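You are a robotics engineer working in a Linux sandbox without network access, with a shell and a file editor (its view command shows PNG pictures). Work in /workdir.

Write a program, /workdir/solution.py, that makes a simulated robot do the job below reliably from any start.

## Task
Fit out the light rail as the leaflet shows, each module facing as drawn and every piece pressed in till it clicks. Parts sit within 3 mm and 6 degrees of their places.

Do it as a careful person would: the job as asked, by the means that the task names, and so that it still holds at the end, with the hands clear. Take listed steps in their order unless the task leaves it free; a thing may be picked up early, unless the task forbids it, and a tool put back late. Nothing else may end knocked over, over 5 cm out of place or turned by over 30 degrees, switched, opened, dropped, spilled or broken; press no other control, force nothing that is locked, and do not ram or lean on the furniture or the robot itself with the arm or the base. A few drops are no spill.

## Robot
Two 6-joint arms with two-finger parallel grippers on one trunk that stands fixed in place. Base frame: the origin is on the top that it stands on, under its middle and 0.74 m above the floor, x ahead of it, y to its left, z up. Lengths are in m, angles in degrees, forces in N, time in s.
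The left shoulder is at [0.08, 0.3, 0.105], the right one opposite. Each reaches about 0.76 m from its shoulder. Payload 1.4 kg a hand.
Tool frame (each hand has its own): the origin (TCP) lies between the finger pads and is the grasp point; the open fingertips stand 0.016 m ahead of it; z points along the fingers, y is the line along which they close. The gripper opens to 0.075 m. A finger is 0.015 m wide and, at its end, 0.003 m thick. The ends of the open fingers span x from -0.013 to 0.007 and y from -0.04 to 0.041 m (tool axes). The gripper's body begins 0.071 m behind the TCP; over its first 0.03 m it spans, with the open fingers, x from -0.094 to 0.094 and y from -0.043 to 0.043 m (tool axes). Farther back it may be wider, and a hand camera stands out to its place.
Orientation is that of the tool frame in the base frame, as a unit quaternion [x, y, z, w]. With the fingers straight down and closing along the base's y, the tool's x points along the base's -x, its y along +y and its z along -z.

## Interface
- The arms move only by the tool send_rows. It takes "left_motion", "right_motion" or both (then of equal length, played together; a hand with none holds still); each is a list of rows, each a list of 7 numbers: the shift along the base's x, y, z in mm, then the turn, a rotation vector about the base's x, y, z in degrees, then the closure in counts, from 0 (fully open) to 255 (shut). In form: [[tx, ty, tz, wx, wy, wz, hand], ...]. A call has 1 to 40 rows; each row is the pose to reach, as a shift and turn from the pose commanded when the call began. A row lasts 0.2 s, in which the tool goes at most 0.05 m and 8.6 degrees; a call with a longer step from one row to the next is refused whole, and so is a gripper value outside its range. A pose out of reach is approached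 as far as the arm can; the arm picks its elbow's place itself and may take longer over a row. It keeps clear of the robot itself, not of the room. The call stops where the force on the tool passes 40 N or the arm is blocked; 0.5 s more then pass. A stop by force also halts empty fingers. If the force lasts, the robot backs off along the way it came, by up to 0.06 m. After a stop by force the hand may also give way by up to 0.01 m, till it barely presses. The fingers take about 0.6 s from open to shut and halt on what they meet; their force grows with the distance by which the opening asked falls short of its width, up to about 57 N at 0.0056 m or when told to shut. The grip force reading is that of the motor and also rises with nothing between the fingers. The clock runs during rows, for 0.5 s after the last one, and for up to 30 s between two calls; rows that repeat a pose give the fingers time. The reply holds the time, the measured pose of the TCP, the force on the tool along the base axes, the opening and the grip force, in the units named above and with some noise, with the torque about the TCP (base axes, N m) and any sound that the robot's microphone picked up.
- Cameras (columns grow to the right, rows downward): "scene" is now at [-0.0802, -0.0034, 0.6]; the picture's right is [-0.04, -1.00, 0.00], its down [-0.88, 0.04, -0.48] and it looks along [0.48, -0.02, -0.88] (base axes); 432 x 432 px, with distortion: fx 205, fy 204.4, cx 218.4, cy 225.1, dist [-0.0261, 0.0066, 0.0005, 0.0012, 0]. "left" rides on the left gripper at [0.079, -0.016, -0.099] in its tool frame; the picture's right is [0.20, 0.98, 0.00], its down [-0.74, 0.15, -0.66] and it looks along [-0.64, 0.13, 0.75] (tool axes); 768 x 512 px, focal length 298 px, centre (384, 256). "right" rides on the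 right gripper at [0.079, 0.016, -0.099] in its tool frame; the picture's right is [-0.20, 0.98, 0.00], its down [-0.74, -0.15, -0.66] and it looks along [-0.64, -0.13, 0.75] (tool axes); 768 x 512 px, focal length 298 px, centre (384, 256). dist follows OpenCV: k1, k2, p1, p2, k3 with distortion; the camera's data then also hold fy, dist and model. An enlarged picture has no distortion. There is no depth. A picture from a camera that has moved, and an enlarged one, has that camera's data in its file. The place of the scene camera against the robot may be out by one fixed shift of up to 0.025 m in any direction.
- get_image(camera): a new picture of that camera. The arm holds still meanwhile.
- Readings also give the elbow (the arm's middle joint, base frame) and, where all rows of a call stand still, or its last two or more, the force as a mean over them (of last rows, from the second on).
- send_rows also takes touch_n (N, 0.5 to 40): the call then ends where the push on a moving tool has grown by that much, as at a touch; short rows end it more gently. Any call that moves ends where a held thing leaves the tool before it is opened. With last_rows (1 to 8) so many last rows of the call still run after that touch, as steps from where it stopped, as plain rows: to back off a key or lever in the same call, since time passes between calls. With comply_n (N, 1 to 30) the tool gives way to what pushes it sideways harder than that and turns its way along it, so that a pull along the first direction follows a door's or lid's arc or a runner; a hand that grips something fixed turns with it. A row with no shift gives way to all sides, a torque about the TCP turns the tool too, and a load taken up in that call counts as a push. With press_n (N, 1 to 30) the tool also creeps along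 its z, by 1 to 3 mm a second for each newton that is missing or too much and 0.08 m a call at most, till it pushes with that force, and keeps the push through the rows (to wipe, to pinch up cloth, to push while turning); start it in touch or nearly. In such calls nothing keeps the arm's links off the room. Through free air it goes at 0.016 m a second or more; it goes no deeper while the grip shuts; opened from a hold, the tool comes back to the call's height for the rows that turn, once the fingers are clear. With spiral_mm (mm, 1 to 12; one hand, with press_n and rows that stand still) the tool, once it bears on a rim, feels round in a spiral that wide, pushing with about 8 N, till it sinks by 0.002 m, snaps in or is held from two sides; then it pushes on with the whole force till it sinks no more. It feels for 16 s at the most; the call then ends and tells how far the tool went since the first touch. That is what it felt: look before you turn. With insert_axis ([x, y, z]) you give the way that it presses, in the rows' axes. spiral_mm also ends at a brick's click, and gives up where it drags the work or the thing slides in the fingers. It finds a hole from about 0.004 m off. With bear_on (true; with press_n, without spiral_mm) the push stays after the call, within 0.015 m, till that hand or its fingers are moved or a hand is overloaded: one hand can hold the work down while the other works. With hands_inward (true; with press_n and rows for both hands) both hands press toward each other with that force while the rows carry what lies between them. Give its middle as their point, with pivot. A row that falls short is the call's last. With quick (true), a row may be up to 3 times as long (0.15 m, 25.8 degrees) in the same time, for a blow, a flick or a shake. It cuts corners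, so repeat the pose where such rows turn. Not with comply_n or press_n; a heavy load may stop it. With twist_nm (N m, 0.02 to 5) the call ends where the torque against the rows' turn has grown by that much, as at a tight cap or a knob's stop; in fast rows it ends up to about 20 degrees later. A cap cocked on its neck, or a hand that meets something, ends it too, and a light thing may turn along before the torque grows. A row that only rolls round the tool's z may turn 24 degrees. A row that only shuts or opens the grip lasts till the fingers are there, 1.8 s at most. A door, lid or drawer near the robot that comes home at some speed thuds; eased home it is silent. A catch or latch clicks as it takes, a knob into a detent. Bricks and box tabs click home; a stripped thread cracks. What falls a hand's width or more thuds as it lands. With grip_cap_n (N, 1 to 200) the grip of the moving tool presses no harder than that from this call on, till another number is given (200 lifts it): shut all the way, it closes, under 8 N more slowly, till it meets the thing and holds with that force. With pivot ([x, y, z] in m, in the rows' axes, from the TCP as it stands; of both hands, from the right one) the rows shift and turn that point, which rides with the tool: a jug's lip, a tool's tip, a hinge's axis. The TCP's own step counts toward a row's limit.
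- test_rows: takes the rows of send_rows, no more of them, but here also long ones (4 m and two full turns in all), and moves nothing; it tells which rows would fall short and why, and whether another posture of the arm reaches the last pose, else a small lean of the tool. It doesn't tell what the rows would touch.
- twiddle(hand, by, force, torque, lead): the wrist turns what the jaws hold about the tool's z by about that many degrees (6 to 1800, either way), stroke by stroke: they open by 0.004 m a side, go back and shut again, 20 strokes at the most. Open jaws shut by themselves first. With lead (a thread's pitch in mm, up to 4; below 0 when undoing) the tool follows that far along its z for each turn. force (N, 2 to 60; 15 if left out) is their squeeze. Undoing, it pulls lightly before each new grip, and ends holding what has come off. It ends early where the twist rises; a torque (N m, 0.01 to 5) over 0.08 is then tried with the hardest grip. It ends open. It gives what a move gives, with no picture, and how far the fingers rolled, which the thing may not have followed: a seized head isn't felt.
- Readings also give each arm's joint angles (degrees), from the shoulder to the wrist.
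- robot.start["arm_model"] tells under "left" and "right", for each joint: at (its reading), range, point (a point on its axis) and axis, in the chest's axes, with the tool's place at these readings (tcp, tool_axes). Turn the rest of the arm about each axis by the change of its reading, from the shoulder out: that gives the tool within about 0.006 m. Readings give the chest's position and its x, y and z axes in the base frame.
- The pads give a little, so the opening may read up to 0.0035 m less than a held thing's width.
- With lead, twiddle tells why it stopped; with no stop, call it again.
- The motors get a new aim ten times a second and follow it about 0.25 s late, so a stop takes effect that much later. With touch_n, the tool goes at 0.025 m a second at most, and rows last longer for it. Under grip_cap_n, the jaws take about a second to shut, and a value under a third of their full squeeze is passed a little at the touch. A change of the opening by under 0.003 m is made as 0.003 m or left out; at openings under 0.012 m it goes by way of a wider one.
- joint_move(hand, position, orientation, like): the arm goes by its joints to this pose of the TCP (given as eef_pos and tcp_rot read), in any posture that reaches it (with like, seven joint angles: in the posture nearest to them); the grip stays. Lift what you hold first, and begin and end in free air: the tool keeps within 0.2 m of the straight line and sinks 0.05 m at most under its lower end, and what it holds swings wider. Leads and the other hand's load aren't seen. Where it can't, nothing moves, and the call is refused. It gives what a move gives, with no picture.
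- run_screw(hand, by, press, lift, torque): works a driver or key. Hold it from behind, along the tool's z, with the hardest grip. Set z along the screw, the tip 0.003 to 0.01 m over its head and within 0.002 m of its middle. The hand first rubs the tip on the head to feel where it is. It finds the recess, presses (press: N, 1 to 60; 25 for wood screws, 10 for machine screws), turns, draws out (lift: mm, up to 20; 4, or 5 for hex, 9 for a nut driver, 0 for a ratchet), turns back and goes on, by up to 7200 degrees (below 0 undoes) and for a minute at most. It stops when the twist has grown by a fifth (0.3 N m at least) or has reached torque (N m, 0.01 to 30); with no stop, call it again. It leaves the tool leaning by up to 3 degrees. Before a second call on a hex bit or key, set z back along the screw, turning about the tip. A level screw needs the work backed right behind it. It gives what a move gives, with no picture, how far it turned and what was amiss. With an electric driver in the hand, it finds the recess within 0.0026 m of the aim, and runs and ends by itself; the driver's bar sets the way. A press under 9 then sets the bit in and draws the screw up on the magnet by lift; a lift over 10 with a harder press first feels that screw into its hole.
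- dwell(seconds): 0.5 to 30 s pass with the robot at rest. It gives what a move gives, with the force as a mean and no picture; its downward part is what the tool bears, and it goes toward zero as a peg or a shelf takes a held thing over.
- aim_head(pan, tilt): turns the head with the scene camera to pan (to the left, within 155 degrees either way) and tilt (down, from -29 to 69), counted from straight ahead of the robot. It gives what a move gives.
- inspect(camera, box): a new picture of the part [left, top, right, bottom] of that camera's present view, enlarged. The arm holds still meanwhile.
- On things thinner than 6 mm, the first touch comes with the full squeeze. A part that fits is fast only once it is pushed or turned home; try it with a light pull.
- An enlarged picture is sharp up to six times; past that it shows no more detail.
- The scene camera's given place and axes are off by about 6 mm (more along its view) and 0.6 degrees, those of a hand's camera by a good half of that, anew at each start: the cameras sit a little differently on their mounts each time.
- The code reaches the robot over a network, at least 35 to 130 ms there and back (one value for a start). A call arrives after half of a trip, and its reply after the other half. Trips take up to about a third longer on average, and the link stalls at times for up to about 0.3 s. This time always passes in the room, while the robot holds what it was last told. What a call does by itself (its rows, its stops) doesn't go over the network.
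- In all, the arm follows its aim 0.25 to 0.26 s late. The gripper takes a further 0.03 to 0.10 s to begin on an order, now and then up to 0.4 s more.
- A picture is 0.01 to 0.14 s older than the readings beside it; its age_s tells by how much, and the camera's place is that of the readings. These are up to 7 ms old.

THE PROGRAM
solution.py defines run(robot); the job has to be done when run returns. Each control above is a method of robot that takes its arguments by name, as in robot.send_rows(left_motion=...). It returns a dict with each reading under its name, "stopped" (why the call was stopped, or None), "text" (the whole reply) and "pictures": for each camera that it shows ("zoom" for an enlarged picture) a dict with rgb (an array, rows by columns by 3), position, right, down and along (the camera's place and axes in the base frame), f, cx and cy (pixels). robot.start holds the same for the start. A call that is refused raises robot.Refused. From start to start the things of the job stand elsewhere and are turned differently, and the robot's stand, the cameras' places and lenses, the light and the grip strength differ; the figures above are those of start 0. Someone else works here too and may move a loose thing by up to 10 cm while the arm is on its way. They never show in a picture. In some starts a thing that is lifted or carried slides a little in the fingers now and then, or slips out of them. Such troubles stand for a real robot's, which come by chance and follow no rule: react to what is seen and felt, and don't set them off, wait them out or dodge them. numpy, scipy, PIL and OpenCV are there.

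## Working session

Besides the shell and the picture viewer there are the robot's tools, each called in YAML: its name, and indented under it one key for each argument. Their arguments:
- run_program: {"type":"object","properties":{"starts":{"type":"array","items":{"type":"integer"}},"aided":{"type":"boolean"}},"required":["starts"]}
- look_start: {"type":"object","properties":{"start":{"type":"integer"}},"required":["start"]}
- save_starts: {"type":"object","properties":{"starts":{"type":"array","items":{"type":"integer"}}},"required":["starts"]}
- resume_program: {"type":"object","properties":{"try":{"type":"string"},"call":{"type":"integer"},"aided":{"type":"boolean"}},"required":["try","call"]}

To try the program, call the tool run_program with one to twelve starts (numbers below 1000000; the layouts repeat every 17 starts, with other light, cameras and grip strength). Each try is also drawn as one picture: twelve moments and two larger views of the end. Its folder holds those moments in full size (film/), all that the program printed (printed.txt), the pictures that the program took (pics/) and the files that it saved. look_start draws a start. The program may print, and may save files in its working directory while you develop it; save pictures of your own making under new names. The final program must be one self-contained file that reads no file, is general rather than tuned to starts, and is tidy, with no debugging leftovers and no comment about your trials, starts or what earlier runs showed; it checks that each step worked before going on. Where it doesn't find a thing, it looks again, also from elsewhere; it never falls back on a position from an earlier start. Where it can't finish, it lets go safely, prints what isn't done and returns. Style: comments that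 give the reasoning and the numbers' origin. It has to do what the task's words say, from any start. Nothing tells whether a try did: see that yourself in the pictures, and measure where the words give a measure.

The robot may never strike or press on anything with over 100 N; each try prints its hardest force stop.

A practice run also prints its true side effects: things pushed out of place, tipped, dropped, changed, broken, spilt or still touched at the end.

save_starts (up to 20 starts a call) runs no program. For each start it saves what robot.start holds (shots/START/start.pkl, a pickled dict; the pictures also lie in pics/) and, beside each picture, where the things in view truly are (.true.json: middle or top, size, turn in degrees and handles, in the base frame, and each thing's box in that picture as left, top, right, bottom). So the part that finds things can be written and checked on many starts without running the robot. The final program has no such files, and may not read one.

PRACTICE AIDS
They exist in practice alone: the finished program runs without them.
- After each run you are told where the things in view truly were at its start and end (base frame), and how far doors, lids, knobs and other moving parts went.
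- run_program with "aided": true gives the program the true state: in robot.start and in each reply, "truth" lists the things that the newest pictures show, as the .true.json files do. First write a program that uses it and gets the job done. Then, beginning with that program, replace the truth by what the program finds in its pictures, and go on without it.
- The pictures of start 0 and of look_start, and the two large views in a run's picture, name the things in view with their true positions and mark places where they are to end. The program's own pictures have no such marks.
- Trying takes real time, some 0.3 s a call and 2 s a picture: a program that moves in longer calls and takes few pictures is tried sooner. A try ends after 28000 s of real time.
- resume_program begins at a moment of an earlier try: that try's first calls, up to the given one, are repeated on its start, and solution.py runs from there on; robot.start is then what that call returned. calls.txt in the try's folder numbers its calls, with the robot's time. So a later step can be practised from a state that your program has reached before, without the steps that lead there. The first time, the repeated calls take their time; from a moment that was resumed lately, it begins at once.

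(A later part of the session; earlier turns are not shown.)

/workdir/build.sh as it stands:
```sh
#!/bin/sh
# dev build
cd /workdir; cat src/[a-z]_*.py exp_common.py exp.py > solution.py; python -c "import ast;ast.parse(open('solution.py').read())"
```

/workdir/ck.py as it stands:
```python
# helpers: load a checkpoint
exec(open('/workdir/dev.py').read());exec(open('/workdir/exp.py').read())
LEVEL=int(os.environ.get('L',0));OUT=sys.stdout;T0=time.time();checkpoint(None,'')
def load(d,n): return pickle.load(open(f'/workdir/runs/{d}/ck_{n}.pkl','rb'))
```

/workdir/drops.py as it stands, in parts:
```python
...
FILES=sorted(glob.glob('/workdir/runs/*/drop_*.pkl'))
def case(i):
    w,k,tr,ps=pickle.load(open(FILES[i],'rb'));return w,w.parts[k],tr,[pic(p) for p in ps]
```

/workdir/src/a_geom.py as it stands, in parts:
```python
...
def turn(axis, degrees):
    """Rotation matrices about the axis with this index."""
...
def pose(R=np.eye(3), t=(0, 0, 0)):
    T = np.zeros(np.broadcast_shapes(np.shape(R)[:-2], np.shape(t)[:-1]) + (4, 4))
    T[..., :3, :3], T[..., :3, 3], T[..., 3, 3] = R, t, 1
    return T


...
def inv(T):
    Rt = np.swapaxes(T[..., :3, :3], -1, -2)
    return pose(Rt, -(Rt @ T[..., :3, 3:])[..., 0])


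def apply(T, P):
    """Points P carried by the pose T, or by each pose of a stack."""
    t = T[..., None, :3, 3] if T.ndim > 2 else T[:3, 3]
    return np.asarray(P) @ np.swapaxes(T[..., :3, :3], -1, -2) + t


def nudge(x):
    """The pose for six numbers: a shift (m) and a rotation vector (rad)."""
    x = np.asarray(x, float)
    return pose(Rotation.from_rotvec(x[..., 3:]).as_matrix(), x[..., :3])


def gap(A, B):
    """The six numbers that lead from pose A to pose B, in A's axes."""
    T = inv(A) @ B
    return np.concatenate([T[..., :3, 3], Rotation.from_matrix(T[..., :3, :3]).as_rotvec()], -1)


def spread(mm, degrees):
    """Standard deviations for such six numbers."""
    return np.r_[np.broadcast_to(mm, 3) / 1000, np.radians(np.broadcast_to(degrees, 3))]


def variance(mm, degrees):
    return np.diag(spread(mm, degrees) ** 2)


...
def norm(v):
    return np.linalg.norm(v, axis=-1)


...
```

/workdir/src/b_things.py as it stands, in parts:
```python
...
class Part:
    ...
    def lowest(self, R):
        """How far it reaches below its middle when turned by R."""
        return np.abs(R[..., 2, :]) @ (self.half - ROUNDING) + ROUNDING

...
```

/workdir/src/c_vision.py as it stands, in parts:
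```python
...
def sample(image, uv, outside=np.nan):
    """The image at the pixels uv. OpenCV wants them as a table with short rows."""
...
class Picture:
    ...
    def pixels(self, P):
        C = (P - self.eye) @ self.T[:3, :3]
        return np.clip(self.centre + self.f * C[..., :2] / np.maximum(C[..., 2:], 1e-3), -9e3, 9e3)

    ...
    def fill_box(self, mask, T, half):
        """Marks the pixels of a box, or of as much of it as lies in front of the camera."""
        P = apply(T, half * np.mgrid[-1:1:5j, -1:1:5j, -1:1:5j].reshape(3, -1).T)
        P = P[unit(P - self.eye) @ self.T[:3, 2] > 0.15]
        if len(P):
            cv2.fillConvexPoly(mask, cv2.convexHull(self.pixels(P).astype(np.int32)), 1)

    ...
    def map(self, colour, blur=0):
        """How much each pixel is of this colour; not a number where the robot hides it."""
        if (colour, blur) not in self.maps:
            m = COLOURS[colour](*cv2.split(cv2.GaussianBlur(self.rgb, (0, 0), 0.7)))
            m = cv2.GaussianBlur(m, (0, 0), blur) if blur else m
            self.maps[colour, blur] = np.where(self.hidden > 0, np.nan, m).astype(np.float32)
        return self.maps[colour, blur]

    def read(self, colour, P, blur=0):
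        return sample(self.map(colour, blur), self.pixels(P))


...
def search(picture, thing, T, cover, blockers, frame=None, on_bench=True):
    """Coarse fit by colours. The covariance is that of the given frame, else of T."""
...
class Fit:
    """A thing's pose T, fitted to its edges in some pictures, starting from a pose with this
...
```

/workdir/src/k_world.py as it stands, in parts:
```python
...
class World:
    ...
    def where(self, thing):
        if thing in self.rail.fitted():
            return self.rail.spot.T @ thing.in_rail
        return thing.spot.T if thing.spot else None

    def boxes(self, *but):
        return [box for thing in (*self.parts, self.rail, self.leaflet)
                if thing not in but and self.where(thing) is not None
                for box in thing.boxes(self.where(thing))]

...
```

```bash
cd /workdir && cat src/k_world.py; cat /tmp/m1.py drops.py exp_drop.py
```

```text
# ------------------------------------------------------------------ the world

class World:
    """The robot, the things, and what is known of where they are."""

    def __init__(self, robot):
        self.link, self.estimate = Link(robot), Estimate()
        self.head = Head(self.link, self.estimate)
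        self.arms = [Arm(self.link, self.estimate, side) for side in SIDE]
        self.parts = [Part(*entry) for entry in BUILD]
        self.rail, self.leaflet = Rail(self.parts), Leaflet()
        self.bench, self.draw = None, np.random.default_rng(0)

    def other(self, arm):
        return self.arms[arm is self.arms[0]]

    def where(self, thing):
        if thing in self.rail.fitted():
            return self.rail.spot.T @ thing.in_rail
        return thing.spot.T if thing.spot else None

    def boxes(self, *but):
        return [box for thing in (*self.parts, self.rail, self.leaflet)
                if thing not in but and self.where(thing) is not None
                for box in thing.boxes(self.where(thing))]

    def held(self, arm):
        return next((part for part in self.parts if isinstance(part.spot, Hold) and part.spot.arm is arm), None)

    def missing(self):
        return [part for part in self.parts if self.where(part) is None]

    # -------------------------------------------------------------- moving about

    def go(self, arm, q):
        """Takes an arm to these joint angles by a clear way, with the other arm out of it."""
        if abs(q - arm.q).max() < 2:
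            return
        if abs(q - arm.parked).max() > 0:
            self.park(self.other(arm))
        part = self.held(arm)
        load = part.balls(part.spot.in_tool()) if part else None
        corners = Room(self, arm, part).route(arm.q, q, arm.opening, load)
        if corners is None:
            raise Setback(f"the {arm.side} arm has no clear way")
        arm.travel(corners)

    def park(self, *arms):
        for arm in arms:
            self.go(arm, arm.parked)

    def viewpoint(self, point, distance, facing=Z, cone=70):
        """The arm and the joint angles for a good view of a point from about this way, within so
        many degrees, and from that distance or as near as can be."""
        draw, best = self.draw, (None, None, np.inf)
        ways = unit(draw.normal(size=(6000, 3)) * cone / 70 + facing + 0.7 * Z * cone / 70)
        ways = ways[(ways[:, 2] > 0.45) & (ways @ facing > np.cos(np.radians(cone)))]
        far = distance * np.exp(draw.uniform(0, 1.2, len(ways)))
        right = unit(np.cross(ways, draw.normal(size=ways.shape)))
        # The fingers fill the lower half of the picture, so the point goes in the upper one.
        cameras = (pose(np.stack([right, np.cross(right, ways), -ways], -1), point + far[:, None] * ways)
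                   @ pose(turn(0, -20)))
        hiding = [box for box in self.boxes() if box_distance(point, *box) > 0.002]
        for arm in self.arms:
            q = inverse(arm.foot, cameras @ inv(arm.mount))
            costs = 2 * np.log(far / distance) - np.log(ways @ facing) + abs(q - arm.q).max(1) / 300
            costs += 0.5 * (abs(self.other(arm).q - self.other(arm).parked).max() > 2)
            costs += draw.uniform(0, 0.3, len(q))          # so a second look is from elsewhere
            k = np.flatnonzero(arm.slack(q) > 4)
            k = k[np.argsort(costs[k])[:150]]
            if len(k):
                room = Room(self, arm)
                k = k[room.clearance(q[k], arm.opening) > 0.035]
            for n in k:
                # The robot is blanked out of pictures, so it mustn't be close behind the point either.
                sight_line = balls(line(point + 0.015 * Z - 0.15 * ways[n], cameras[n, :3, 3], 40), 0)
                near = point + 0.012 * CORNERS * [1, 1, 0.3] + 0.008 * facing
                if (costs[n] < best[2] and not behind(near, cameras[n, :3, 3], hiding).any() and
                        ball_distance(sight_line, np.vstack([room.balls, placed(arm.foot, FOOT_BALLS)])).min() > 0.01):
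                    best = arm, q[n], costs[n]
        return best[:2]

    def view(self, *target):
        """A hand's picture of a point, or None."""
        arm, q = self.viewpoint(*target)
        if arm:
            self.go(arm, q)
            return self.look(arm)

    # -------------------------------------------------------------- looking

    def masked(self, picture):
        """Blanks out the robot, with a margin for what is still unknown of the camera's place."""
        shift_doubt = self.estimate.cover[self.head.shift_errors, self.head.shift_errors].max() ** 0.5
        margin = 0.004 + shift_doubt * (picture.camera is self.head)
        picture.hide_balls(TRUNK_BALLS, margin)
        for arm in self.arms:
            body = arm.balls(arm.q, arm.opening)
            picture.hide_balls(body[(norm(body[:, :3] - picture.eye) > 0.21) | (picture.camera is not arm)], margin)
            picture.fill_box(picture.hidden, arm.foot, FOOT_PLATE + [margin, margin, 0])
        if self.rail.spot:
            T, half = self.rail.boxes(self.rail.spot.T)[0]
            for x in np.linspace(-0.9, 0.9, 10) * half[0]:
                picture.fill_box(picture.rail, T @ shift(x), half * [0.1, 1, 1] + 0.002)
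        return picture

    def look(self, arm):
        return self.masked(arm.look())

    def sweep(self):
        return [self.masked(picture) for picture in self.head.sweep()]

    def sight(self, picture, thing, **options):
        """A surprise may be due to a part's having shifted, and else to the arm's errors."""
        hiding = self.boxes(thing, *self.rail.fitted() if thing is self.rail else ())
        # An edge that lies close beside a held part's outline would be taken for that.
        hiding += [(part.spot.T, part.half + 0.002) for part in map(self.held, self.arms) if part not in (None, thing)]
        changes = thing.spot.shifts() if thing in self.parts else [(thing.spot.index, 0)]
        if picture.camera in self.arms and isinstance(thing.spot, Spot):
            index, sigma = changes[-1]
            changes.append((np.r_[index, picture.camera.joint_errors], np.r_[sigma + 0 * index, [0.8] * 6]))
        return sight(self.estimate, picture, thing, hiding, changes, **options)

    def lose(self, part):
        part.last_seen, part.spot, part.sought = part.spot.T[:3, 3], None, False

    def find_top(self, part):
        """Turns a cap's frame so that the ribs are on its top. They are on one of two opposite
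        faces, and are sought till they are seen, or else are on the one that isn't seen plain.
        Tells whether either face could be seen."""
        flips = [np.eye(4), pose(turn(1, 180))]
        sides = [(flip, unit((part.spot.T @ flip)[:3, :3] @ (Z + 0.8 * s * X))) for flip in flips for s in (-1, 1)]
        plain = None
        for flip, facing in sorted(sides, key=lambda side: -side[1][2]):
            if facing[2] > -0.1 and flip is not plain:
                picture = self.view(apply(part.spot.T @ flip, part.half * Z), 0.14, facing, 28)
                if picture is None:
                    continue
                self.confirm(picture, part)
                close = self.masked(picture.camera.look_at(part.spot.T[:3, 3], 0.035))
                verdict = ribbed(close, part.spot.T @ flip, self.boxes(part))
                if verdict:
                    break
                plain = plain if verdict is None else flip
        else:
            if plain is None:
                return False
            flip = plain @ flips[1]
        part.spot.first, part.top_known = part.spot.first @ flip, True
        return True

    def confirm(self, picture, part):
        """Looks whether a loose part lies as expected. If not, it is sought in the same picture."""
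        if not self.sight(picture, part):
            self.lose(part)
            self.find_parts([picture], fallen=True)
            raise Setback(f"the {part.name} isn't where it was")

    def confirm_way(self, picture, part):
        """From afar, a module is easily taken for one that lies the other way round. A view from
        under 30 degrees doesn't show its top well enough to tell."""
        if part.is_cap or unit(picture.eye - part.spot.T[:3, 3])[2] < 0.5:
            return
        flips = [np.eye(4)] + [pose(turn(axis, 180)) for axis in range(3)]
        fits = [Fit([picture], part, part.spot.T @ flip, variance(1, 1), self.boxes(part), reaches=(2.5, 1.5))
                for flip in flips]
        evidence = [fit.count - fit.misses for fit in fits]
        trace(2, "ways", evidence)
        if max(evidence) > evidence[0] + 15:
            part.spot.first = part.spot.first @ flips[np.argmax(evidence)]
            raise Setback(f"the {part.name} lies the other way round")

    def confirm_around(self, picture, point, *but):
        """Someone may have moved a part from nearby into the hand's way. That shows as bare bench
        where the part was."""
        for part in self.parts:
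            if part not in but and isinstance(part.spot, Spot) and norm(part.spot.T[:3, 3] - point) < 0.2:
                P = apply(part.spot.T, 0.6 * part.half * CORNERS)
                bench = picture.read("bench", P)[~behind(P, picture.eye, self.boxes(part))]
                if np.nansum(bench) > 1.5:
                    self.confirm(picture, part)

    def refind(self, part):
        """Searches for a part: round where it was last, then all over the bench."""
        def views():
            near = part.last_seen
            self.park(*self.arms)
            yield [self.masked(self.head.look_at(near, 0.2))]
            picture = self.view(near * [1, 1, 0], 0.25)
            yield [picture] if picture else []
            self.park(*self.arms)
            pictures = self.sweep()
            yield pictures
            yield from self.lookouts(pictures)

        part.sought = True
        for pictures in [] if part.spot else views():
            self.find_parts(pictures, fallen=True)
            if part.spot:
                break
        if not part.spot:
            raise Setback(f"the {part.name} can't be found")

    def lookouts(self, pictures):
        """Yields views from high up, first those that show the most of what the pictures don't.
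        The hands stay above the leaflet's top, so these are safe before anything is known."""
        points = GRID[::4, ::4][(self.bench * (REACH < 0.75))[::4, ::4] > 0] + 0.015 * Z
        choices = [(arm, arm.parked + [swing * SIDE[arm.side], 0, 0, 0, 0, roll])
                   for arm in self.arms for swing in range(-140, 61, 40) for roll in (-100, 0, 100)]
        choices = [(arm, q) for arm, q in choices if Room(self, arm).clearance(q[None], FULL_OPENING) > 0.01]
        unseen, near = np.ones(len(points)), 0.004 * CORNERS[::2] / 0.2

        def shown(arm, q):
            camera = forward(arm.foot, q) @ arm.mount
            x, y, z = apply(inv(camera), points).T
            clear = (abs(x) < 1.1 * z) & (y < 0) & (y > -0.75 * z) & ~behind(points, camera[:3, 3], self.boxes())
            return (clear * unseen / np.maximum(z, 0.4) ** 2).sum()

        for _ in range(10):
            for picture in pictures:
                unseen *= np.where(np.isfinite(picture.read("bench", points[:, None] + near)).all(1)
                                   & ~behind(points, picture.eye, self.leaflet.boxes(self.leaflet.spot.T) if self.leaflet.spot else []), 0.1, 1)
            arm, q = choices.pop(np.argmax([shown(*choice) for choice in choices]))
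            self.go(arm, q)
            pictures = [self.look(arm)]
            yield pictures

    def survey(self):
        """Finds the leaflet, the rail and the parts."""
        # The arms hide other parts of the bench once they are up. They rise within their own
        # planes and draw back as they do, so they meet nothing.
        pictures = self.sweep()
        for arm in self.arms:
            arm.travel([np.r_[arm.q[0], arm.parked[1:]], arm.parked])
        pictures += self.sweep()
        self.bench = bench_map(pictures)
        for views in itertools.chain([pictures], self.lookouts(pictures)):
            if not self.leaflet.spot:
                self.find_leaflet(views)
            if not self.rail.spot:
                self.find_rail(views)
            if self.leaflet.spot and self.rail.spot:
                break
        if not self.rail.spot:
            raise Setback("the rail can't be found")
        for picture in pictures if self.leaflet.spot else []:
            self.sight(picture, self.leaflet, frame=Leaflet.board)
        self.find_parts(pictures)
        self.calibrate()
        for views in self.lookouts(pictures) if self.missing() else []:
            self.find_parts(views)
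            if not self.missing():
                break
        self.find_arrow()

    def find_leaflet(self, pictures):
        T = guess_leaflet(pictures)
        if T is not None:
            self.leaflet.spot = Spot(self.estimate, flat(*T[:2, 3], heading(T[:3, 0])), 25, 4)

    def find_rail(self, pictures):
        T = guess_rail(pictures, self.rail, self.bench, self.boxes())
        if T is None:
            return
        self.rail.spot = Spot(self.estimate, flat(*T[:2, 3], heading(T[:3, 0])), 50, 3)
        shown = [likeness(picture, visible_edges(self.rail, T, picture, self.boxes(self.rail)), T[None])[1][0]
                 for picture in pictures]
        best = pictures[np.argmax(shown)]
        if not self.sight(best, self.rail, guess=T, cover=variance([4, 3, 4], [1, 0.7, 0.7])):
            self.rail.spot = None

    def calibrate(self):
        """Each hand looks at the rail from high up, which shows its joints' errors, and then at the
        leaflet if the arm's links come near that."""
        for arm in self.arms:
            high = np.array([arm.parked + [swing * SIDE[arm.side], 0, 0, 0, 0, roll]
                             for swing in range(-130, 31, 10) for roll in range(-105, 106, 15)])
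            high = high[Room(self, arm).clearance(high, FULL_OPENING) > 0.015]
            eyes = inv(forward(arm.foot, high) @ arm.mount)
            targets = [(self.rail, np.eye(4), line(-0.21 * X, 0.21 * X, 15))]
            if self.leaflet.spot and norm(self.leaflet.spot.T[:3, 3] - arm.foot[:3, 3]) < 0.45:
                targets.append((self.leaflet, Leaflet.board, self.leaflet.edges(None).table()["at"]))
            tried, mount_known = np.zeros(len(high)), False
            for thing, frame, points in targets:
                x, y, z = apply(eyes, apply(thing.spot.T, points)).T
                shown = ((abs(x) < 1.1 * z) & (y < -0.05 * z) & (y > -0.75 * z)) / np.maximum(z, 0.3)
                sightings = []
                while sum(sightings) < 2 and len(sightings) < 4:
                    q = high[np.argmax(shown.sum(0) * (1 - tried))]
                    tried = np.maximum(tried, ramp(abs(high - q).max(1), 100, 0) * 0.7)
                    self.go(arm, q)
                    mount_known = mount_known or arm.sight_fingers()
                    sightings.append(self.sight(self.look(arm), thing, frame=frame))
                    trace(2 if sightings[-1] else 1, "calibrate", arm.side, thing.name, q, sightings)

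    def find_arrow(self):
        """Turns the rail's frame so that the yellow arrow is where that frame has it. The bare wall
        mirrors the blue bench, so the label is the only warm patch on it."""
        label = np.array([(x, LABEL[0, 1], z) for x in np.linspace(*LABEL[:, 0], 9) for z in (0.005, 0.008, 0.011)])
        warmth = {}
        for distance in (0.2, 0.13, 0.3):
            for way in (0, 180):
                T = self.rail.spot.T @ pose(turn(2, way))
                picture = self.view(apply(T, LABEL.mean(0)), distance, -T[:3, 1])
                if picture and self.sight(picture, self.rail, frame=pose(t=turn(2, way) @ LABEL.mean(0))):
                    P = apply(self.rail.spot.T @ pose(turn(2, way)), label)
                    close = self.masked(picture.camera.look_at(P.mean(0), 0.04))
                    values = close.read("warm", P)[~behind(P, close.eye, self.boxes(self.rail))]
                    if np.isfinite(values).sum() > 12:
                        warmth[way] = np.nanmean(values)
                trace(1, "arrow", warmth)
                if max(warmth.values(), default=0) > 0.6:
                    break
            if max(warmth.values(), default=0) > 0.4 or (len(warmth) == 1 and min(warmth.values()) < 0.1):
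                break
        if not warmth:
            raise Setback("the rail's arrow can't be seen")
        if warmth.get(180, 0.25) > warmth.get(0, 0.25):
            self.rail.spot.first = self.rail.spot.first @ pose(turn(2, 180))

    def find_parts(self, pictures, fallen=False):
        """Looks closely at patches that may be missing parts. The white, grey and dark ones can be
        taken for each other at a glance, so they come last and the best matches are taken first."""
        for picture in pictures:
            picture.T = picture.model(self.estimate.x)
        closer = []
        for neutral in (False, True):
            parts = [part for part in self.missing() if (part.colour in ("white", "grey", "dark")) == neutral]
            matches = []
            for part in {part.colour: part for part in parts}.values():
                patches = [patch for patch in blobs(pictures, part, self.boxes()) if on_grid(self.bench, patch[0][None])[0] > 0]
                for point, picture, value in patches[:4]:
                    if value < 0.5 * patches[0][2]:
                        break
                    close = next((close for at, close in closer if norm(at - point) < 0.02), None)
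                    if close is None:
                        close = self.masked(picture.camera.look_at(point, 0.07))
                        closer.append((point, close))
                    faces = part.faces()[:None if fallen else 1]
                    matches.append((*match_part(close, part, faces, point, self.boxes()), close, part.colour))
            trace(2, "matches", [(round(m[0], 2), m[3], m[1] is not None and m[1][:2, 3].round(2).tolist()) for m in matches])
            for quality, T, close, colour in sorted(matches, key=lambda match: -match[0]):
                part = next((part for part in self.missing() if part.colour == colour), None)
                if part and quality > 0.3 and min(box_distance(T[:3, 3], *box) for box in self.boxes()) > 0.005:
                    part.spot, part.top_known = Spot(self.estimate, T), not part.is_cap
                    if not self.sight(close, part, cover=variance(3, 3)):
                        part.spot = None
exec(open('/workdir/drops.py').read())
LATTICE = np.mgrid[-1:2, -1:2, -1:2].reshape(3, -1).T
FLIPS = [np.eye(4)] + [pose(turn(axis, 180)) for axis in range(3)]
def match_fallen(pictures, part, middle, blockers):
    draw = np.random.default_rng(0)
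    rim = (part.half - 0.0015) * LATTICE[abs(LATTICE).sum(1) > 1]
    def inside(poses, blur):
        P, total = apply(poses, rim), 0
        for picture in pictures:
            uv = picture.pixels(P)
            colour = sample(picture.map(part.colour, round(blur * picture.f / norm(middle - picture.eye))), uv)
            if part.colour in ("white", "grey"):
                colour *= 1 - 0.5 * sample(picture.rail, uv, 0)
            total += np.nan_to_num(colour, nan=0.5).mean(1)
        return total + 50 * np.minimum(P[..., 2].min(1), 0)
    n = 20000
    poses = pose(Rotation.random(n, 0).as_matrix(), draw.uniform([-0.03, -0.03, 0.01], [0.03, 0.03, 0.055], (n, 3)) + middle * [1, 1, 0])
    for width in 0.75 ** np.arange(8):
        best = poses[np.argsort(-inside(poses, 0.001 + 0.003 * width))[:300]]
        poses = np.repeat(best, 15, 0) @ nudge(draw.normal(size=(4500, 6)) * width * spread(4, 12))
    T, cover = best[0], variance(2, 4)
    results=[]
    for flip in FLIPS[:1 if part.is_cap else 4]:
        fits = [Fit([p], part, search(p, part, T @ flip, cover, blockers, on_bench=False), cover, blockers) for p in pictures]
        results.append((sum(f.count-f.misses for f in fits),T@flip,fits))
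    print([r[0] for r in results],end=' ')
    _,T,fits=max(results,key=lambda r:r[0])
    return T,fits
ims=[]
for i in (map(int,sys.argv[2:]) if sys.argv[2:] else range(len(FILES))):
    w,part,tr,ps=case(i);c=np.array(tr['centre']);t0=time.time()
    pics=ps[1::2];eye=ps[1].eye;mid=eye+(c-eye)*(0.015-eye[2])/(c[2]-eye[2])
    T,fits=match_fallen(pics,part,mid,w.boxes())
    print(i,part.name,'z',(T[2,3]*1000).round(),tr['centre'][2]*1000,'tilt',round(np.degrees(np.arccos(T[2,2]))),tr['tilt'],[(round(f.share,2),f.count) for f in fits],[(norm(gap(T,f.T)[:3])*1000).round() for f in fits],[np.degrees(norm(gap(T,f.T)[3:])).round() for f in fits],round(time.time()-t0,1),flush=True)
    row=[]
    for p in pics:
        im=draw(bgr(p),p,part,T,w.boxes(),r=2);h,wd=im.shape[:2];im=im[:,(wd-h)//2:(wd+h)//2];row.append(cv2.resize(im,(210,210),interpolation=cv2.INTER_AREA))
    while len(row)<3: row.append(row[0]*0)
    cv2.putText(row[0],str(i),(3,18),0,.6,(0,0,255),2);ims.append(np.hstack(row))
while len(ims)%3: ims.append(0*ims[0])
cv2.imwrite('v/%s.png'%sys.argv[1],np.vstack([np.hstack(ims[i:i+3]) for i in range(0,len(ims),3)]))
exec(open('/workdir/ck.py').read())
def pic(d):
    p=Picture.__new__(Picture);p.__dict__.update(d);p.rgb=p.rgb.astype(np.float32);p.hidden=p.hidden.astype(np.float32);p.rail=p.rail.astype(np.float32);p.maps={};return p
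FILES=sorted(glob.glob('/workdir/runs/*/drop_*.pkl'))
def case(i):
    w,k,tr,ps=pickle.load(open(FILES[i],'rb'));return w,w.parts[k],tr,[pic(p) for p in ps]
def strip(p):
    return dict(rgb=p.rgb.clip(0,255).astype(np.uint8),T=p.T,f=p.f,centre=p.centre,hidden=p.hidden>0,rail=p.rail>0)
def go_on(w):
    job=Job(w);draw=np.random.default_rng(int(w.link.readings['left_eef_pos'][0]*1e4)+int(w.rail.spot.T[0,3]*1e4))
    n=int(open('/workdir/nfit.txt').read())
    for part in w.parts[:n]:
        job.fit(part)
    xs=list(draw.permutation(np.linspace(-0.19,0.19,8-n)))
    for k,part in enumerate(w.parts[n:]):
        try:
            move=job.choose(part) if part.top_known or w.find_top(part) else job.aside(part)
            if move.part is not part: continue
            job.take(move);arm=move.arm
            x=xs.pop()
            for _ in range(200):
                p=apply(w.rail.spot.T,[x,draw.uniform(-0.035,0.035),draw.uniform(0.075,0.11)])
                T=pose(turn(2,draw.uniform(0,360))@turn(1,draw.uniform(-40,40))@DOWN,p)
                q=inverse(arm.foot,T)
                if arm.slack(q)>5 and Room(w,arm,part).clearance(q[None],0.075,part.balls(part.spot.in_tool()))[0]>0.008: break
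            else:
                job.attempt(job.put_down,(m:=job.aside(part)),m.goal);continue
            w.go(arm,q);arm.grip(FULL_OPENING);w.lose(part);near=part.last_seen
            w.park(arm)
            pics=[w.masked(w.head.look_at(near,0.2))]
            tr=min([t for t in w.link.readings['truth'] if t['name'].split()[0]==('end' if part.is_cap else part.name.split()[0])],key=lambda t:norm(t['centre']-near))
            c=np.array(tr['centre'])
            pics.append(w.masked(w.head.look_at(c,0.07)))
            for dist in (0.25,0.15):
                pic=w.view(c,dist)
                if pic:
                    w.sight(pic,w.rail)
                    pics+=[pic,w.masked(pic.camera.look_at(c,0.07))]
            r=w.link.robot;w.link.robot=None
            pickle.dump((w,w.parts.index(part),tr,[strip(p) for p in pics]),open('drop_%d.pkl'%k,'wb'));w.link.robot=r
            print('DROP',part.name,tr)
            part.spot=Spot(w.estimate,pose(turn(2,tr['yaw']),c),1,1,level=False)
        except Setback as e:
            print('setback',e);job.recover()
    summary(w)
```

```bash
cd /workdir && ./build.sh && cat > /tmp/m2.py <<'EOF'
exec(open('/workdir/drops.py').read())
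FLIPS = [np.eye(4)] + [pose(turn(axis, 180)) for axis in range(3)]
def match_fallen(pictures, part, middle, known):
    draw, views = np.random.default_rng(0), []
    for picture in pictures:
        across = picture.T[:3, :2].T
        P = middle + np.mgrid[-0.06:0.061:0.004, -0.06:0.061:0.004].reshape(2, -1).T @ across
        uv = picture.pixels(P)
        blur = round(0.001 * picture.f / norm(middle - picture.eye))
        worth = picture.read(part.colour, P, blur) - 0.35
        if part.colour in ("white", "grey", "dark"):
            covered = np.zeros_like(picture.hidden)
            for box in known:
                picture.fill_box(covered, *box)
            worth = np.where(sample(covered, uv, 0) > 0, np.minimum(worth, 0.2), worth)
        views.append((picture.eye[None].astype(np.float32), (P - picture.eye).T.astype(np.float32), np.nan_to_num(worth).astype(np.float32)))
    half = (part.half - 0.0004).astype(np.float32)[:, None]
    def covers(poses, step):
        T, total = inv(poses).astype(np.float32), 0
        for eye, rays, worth in views:
            start, way = np.swapaxes(apply(T, eye), 1, 2), 1 / (T[:, :3, :3] @ rays[:, ::step] + np.float32(1e-9))
            mid, wide = -start * way, half * abs(way)
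            total += step * (((mid - wide).max(1) < (mid + wide).min(1)) @ worth[::step])
        return total + 3000 * np.minimum(poses[:, 2, 3] - part.lowest(poses[:, :3, :3]) + 0.001, 0)
    n = 3000
    poses = pose(Rotation.random(n, 0).as_matrix(), draw.uniform([-0.03, -0.03, 0.01], [0.03, 0.03, 0.055], (n, 3)) + middle * [1, 1, 0])
    poses = poses[np.argsort(-covers(poses, 3))[:40]]
    for width in 0.85 ** np.arange(14):
        tries = poses[:, None] @ nudge(draw.normal(size=(len(poses) * 16, 6)) * width * spread(4, 14)).reshape(len(poses), -1, 4, 4)
        tries[:, 0] = poses
        scores = covers(tries.reshape(-1, 4, 4), 1).reshape(len(poses), -1)
        poses = tries[np.arange(len(poses)), scores.argmax(1)]
    scores = scores.max(1)
    poses, scores = poses[np.argsort(-scores)], np.sort(scores)[::-1]
    kept = []
    for T, s in zip(poses, scores):
        if len(kept) < 5 and all(min(norm(gap(T @ f, o)[3:]) for f in FLIPS) > 0.35 for o, _ in kept):
            kept.append((T, s))
    cover = variance(2, 4)
    results=[]
    for T, s in kept:
        T0=T
        for flip in FLIPS[:1 if part.is_cap else 4]:
            fits = [Fit([p], part, search(p, part, T @ flip, cover, known, on_bench=False), cover, known) for p in pictures]
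            results.append((sum(f.count-f.misses for f in fits),T@flip,fits))
    n=1 if part.is_cap else 4
    print([(round(s),max(r[0] for r in results[n*i:n*i+n])) for i,(_,s) in enumerate(kept)],end=' ')
    _,T,fits=max(results,key=lambda r:r[0])
    return T,fits
ims=[]
for i in (map(int,sys.argv[2:]) if sys.argv[2:] else range(len(FILES))):
    w,part,tr,ps=case(i);c=np.array(tr['centre']);t0=time.time()
    pics=ps[1::2];eye=ps[1].eye;mid=eye+(c-eye)*(0.015-eye[2])/(c[2]-eye[2])
    T,fits=match_fallen(pics,part,mid,w.boxes())
    print('\n ',i,part.name,'z',(T[2,3]*1000).round(),tr['centre'][2]*1000,'tilt',round(np.degrees(np.arccos(T[2,2]))),[round(np.degrees(np.arccos(f.T[2,2]))) for f in fits],tr['tilt'],[(round(f.share,2),f.count) for f in fits],round(time.time()-t0,1),flush=True)
    row=[]
    for p,f in zip(pics,fits):
        im=draw(bgr(p),p,part,f.T,w.boxes(),r=2);h,wd=im.shape[:2];im=im[:,(wd-h)//2:(wd+h)//2];row.append(cv2.resize(im,(210,210),interpolation=cv2.INTER_AREA))
    while len(row)<3: row.append(row[0]*0)
    cv2.putText(row[0],str(i),(3,18),0,.6,(0,0,255),2);ims.append(np.hstack(row))
while len(ims)%3: ims.append(0*ims[0])
cv2.imwrite('v/%s.png'%sys.argv[1],np.vstack([np.hstack(ims[i:i+3]) for i in range(0,len(ims),3)]))
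EOF
export OMP_NUM_THREADS=1; python /tmp/m2.py drops3
```

```text
[(242, np.int64(374)), (240, np.int64(367)), (238, np.int64(22)), (237, np.int64(387)), (231, np.int64(31))] 
  0 red module z 50.0 50.0 tilt 25 [0, 2, 0] 0 [(np.float64(0.99), 134), (np.float64(0.99), 134), (np.float64(0.98), 125)] 1.6
[(315, np.int64(201)), (305, np.int64(-10)), (305, np.int64(66)), (297, np.int64(7)), (293, np.int64(-10))] 
  1 yellow module z 19.0 15.0 tilt 173 [170, 170, 170] 170 [(np.float64(1.0), 53), (np.float64(1.0), 74), (np.float64(1.0), 74)] 1.5
[(241, np.int64(165)), (233, np.int64(119)), (224, np.int64(36)), (206, np.int64(40)), (201, np.int64(-16))] 
  2 purple module z 33.0 33.0 tilt 102 [105, 103, 104] 105 [(np.float64(0.88), 46), (np.float64(0.76), 89), (np.float64(0.93), 69)] 1.4
[(167, np.int64(148)), (163, np.int64(32)), (161, np.int64(88)), (159, np.int64(66)), (158, np.int64(4))] 
  3 first end cap z 13.0 11.0 tilt 92 [87, 91, 92] 90 [(np.float64(0.94), 51), (np.float64(0.98), 53), (np.float64(0.94), 51)] 0.6
[(268, np.int64(181)), (259, np.int64(40)), (258, np.int64(28)), (256, np.int64(-4)), (254, np.int64(22))] 
  4 red module z 31.0 31.0 tilt 80 [79, 79, 79] 79 [(np.float64(0.94), 63), (np.float64(0.98), 62), (np.float64(0.96), 64)] 1.3
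[(223, np.int64(177)), (197, np.int64(-59)), (197, np.int64(-64)), (193, np.int64(-31)), (189, np.int64(-24))] 
  5 yellow module z 31.0 30.0 tilt 119 [118, 116, 115] 116 [(np.float64(1.0), 55), (np.float64(1.0), 61), (np.float64(1.0), 61)] 1.5
[(249, np.int64(242)), (221, np.int64(-50)), (218, np.int64(-94)), (209, np.int64(-107)), (206, np.int64(-116))] 
  6 purple module z 29.0 31.0 tilt 49 [50, 50, 50] 50 [(np.float64(0.97), 64), (np.float64(1.0), 65), (np.float64(0.98), 118)] 1.4
[(79, np.int64(76)), (77, np.int64(60)), (77, np.int64(62)), (76, np.int64(-3)), (72, np.int64(-19))] 
  7 second end cap z 22.0 25.0 tilt 92 [91, 85, 81] 99 [(np.float64(0.85), 29), (np.float64(0.76), 28), (np.float64(0.9), 37)] 0.5
[(314, np.int64(295)), (296, np.int64(-38)), (290, np.int64(-11)), (288, np.int64(-39)), (286, np.int64(-96))] 
  8 red module z 30.0 35.0 tilt 82 [88, 87, 87] 87 [(np.float64(0.98), 119), (np.float64(0.92), 111), (np.float64(0.81), 101)] 1.4
[(238, np.int64(203)), (221, np.int64(36)), (221, np.int64(-78)), (219, np.int64(-112)), (219, np.int64(-12))] 
  9 white module z 32.0 29.0 tilt 91 [88, 90, 90] 90 [(np.float64(1.0), 65), (np.float64(0.98), 65), (np.float64(1.0), 74)] 1.3
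[(178, np.int64(393)), (175, np.int64(220)), (173, np.int64(398)), (170, np.int64(112)), (169, np.int64(390))] 
  10 yellow module z 26.0 25.0 tilt 33 [19, 20, 20] 21 [(np.float64(1.0), 135), (np.float64(0.99), 130), (np.float64(1.0), 134)] 1.4
[(209, np.int64(219)), (190, np.int64(-19)), (178, np.int64(13)), (171, np.int64(-109)), (167, np.int64(-146))] 
  11 purple module z 30.0 29.0 tilt 88 [89, 90, 90] 90 [(np.float64(0.91), 108), (np.float64(0.86), 60), (np.float64(0.99), 73)] 1.3
[(90, np.int64(106)), (89, np.int64(18)), (89, np.int64(6)), (88, np.int64(42)), (84, np.int64(-26))] 
  12 first end cap z 20.0 16.0 tilt 177 [177, 180, 179] 0 [(0.0, 0), (np.float64(1.0), 54), (np.float64(0.98), 53)] 0.5
[(174, np.int64(389)), (164, np.int64(220)), (164, np.int64(70)), (135, np.int64(-51)), (98, np.int64(-17))] 
  13 red module z 14.0 16.0 tilt 3 [0, 0, 0] 0 [(np.float64(0.99), 133), (np.float64(0.98), 132), (np.float64(0.98), 131)] 1.5
[(318, np.int64(222)), (307, np.int64(106)), (307, np.int64(172)), (302, np.int64(14)), (246, np.int64(-74))] 
  14 white module z 18.0 15.0 tilt 169 [170, 170, 170] 170 [(np.float64(1.0), 74), (np.float64(1.0), 74), (np.float64(1.0), 74)] 1.4
[(222, np.int64(148)), (216, np.int64(62)), (216, np.int64(80)), (215, np.int64(54)), (213, np.int64(12))] 
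  15 yellow module z 19.0 15.0 tilt 172 [171, 170, 169] 170 [(0.0, 0), (np.float64(1.0), 74), (np.float64(1.0), 74)] 1.4
[(188, np.int64(380)), (179, np.int64(70)), (177, np.int64(378)), (175, np.int64(26)), (167, np.int64(374))] 
  16 purple module z 48.0 51.0 tilt 2 [1, 0, 1] 1 [(np.float64(1.0), 136), (np.float64(1.0), 121), (np.float64(0.96), 129)] 1.4
[(143, np.int64(152)), (137, np.int64(34)), (134, np.int64(48)), (134, np.int64(50)), (120, np.int64(-70))] 
  17 second end cap z 13.0 11.0 tilt 94 [91, 89, 90] 90 [(np.float64(0.94), 51), (np.float64(1.0), 54), (np.float64(0.96), 52)] 0.5
```

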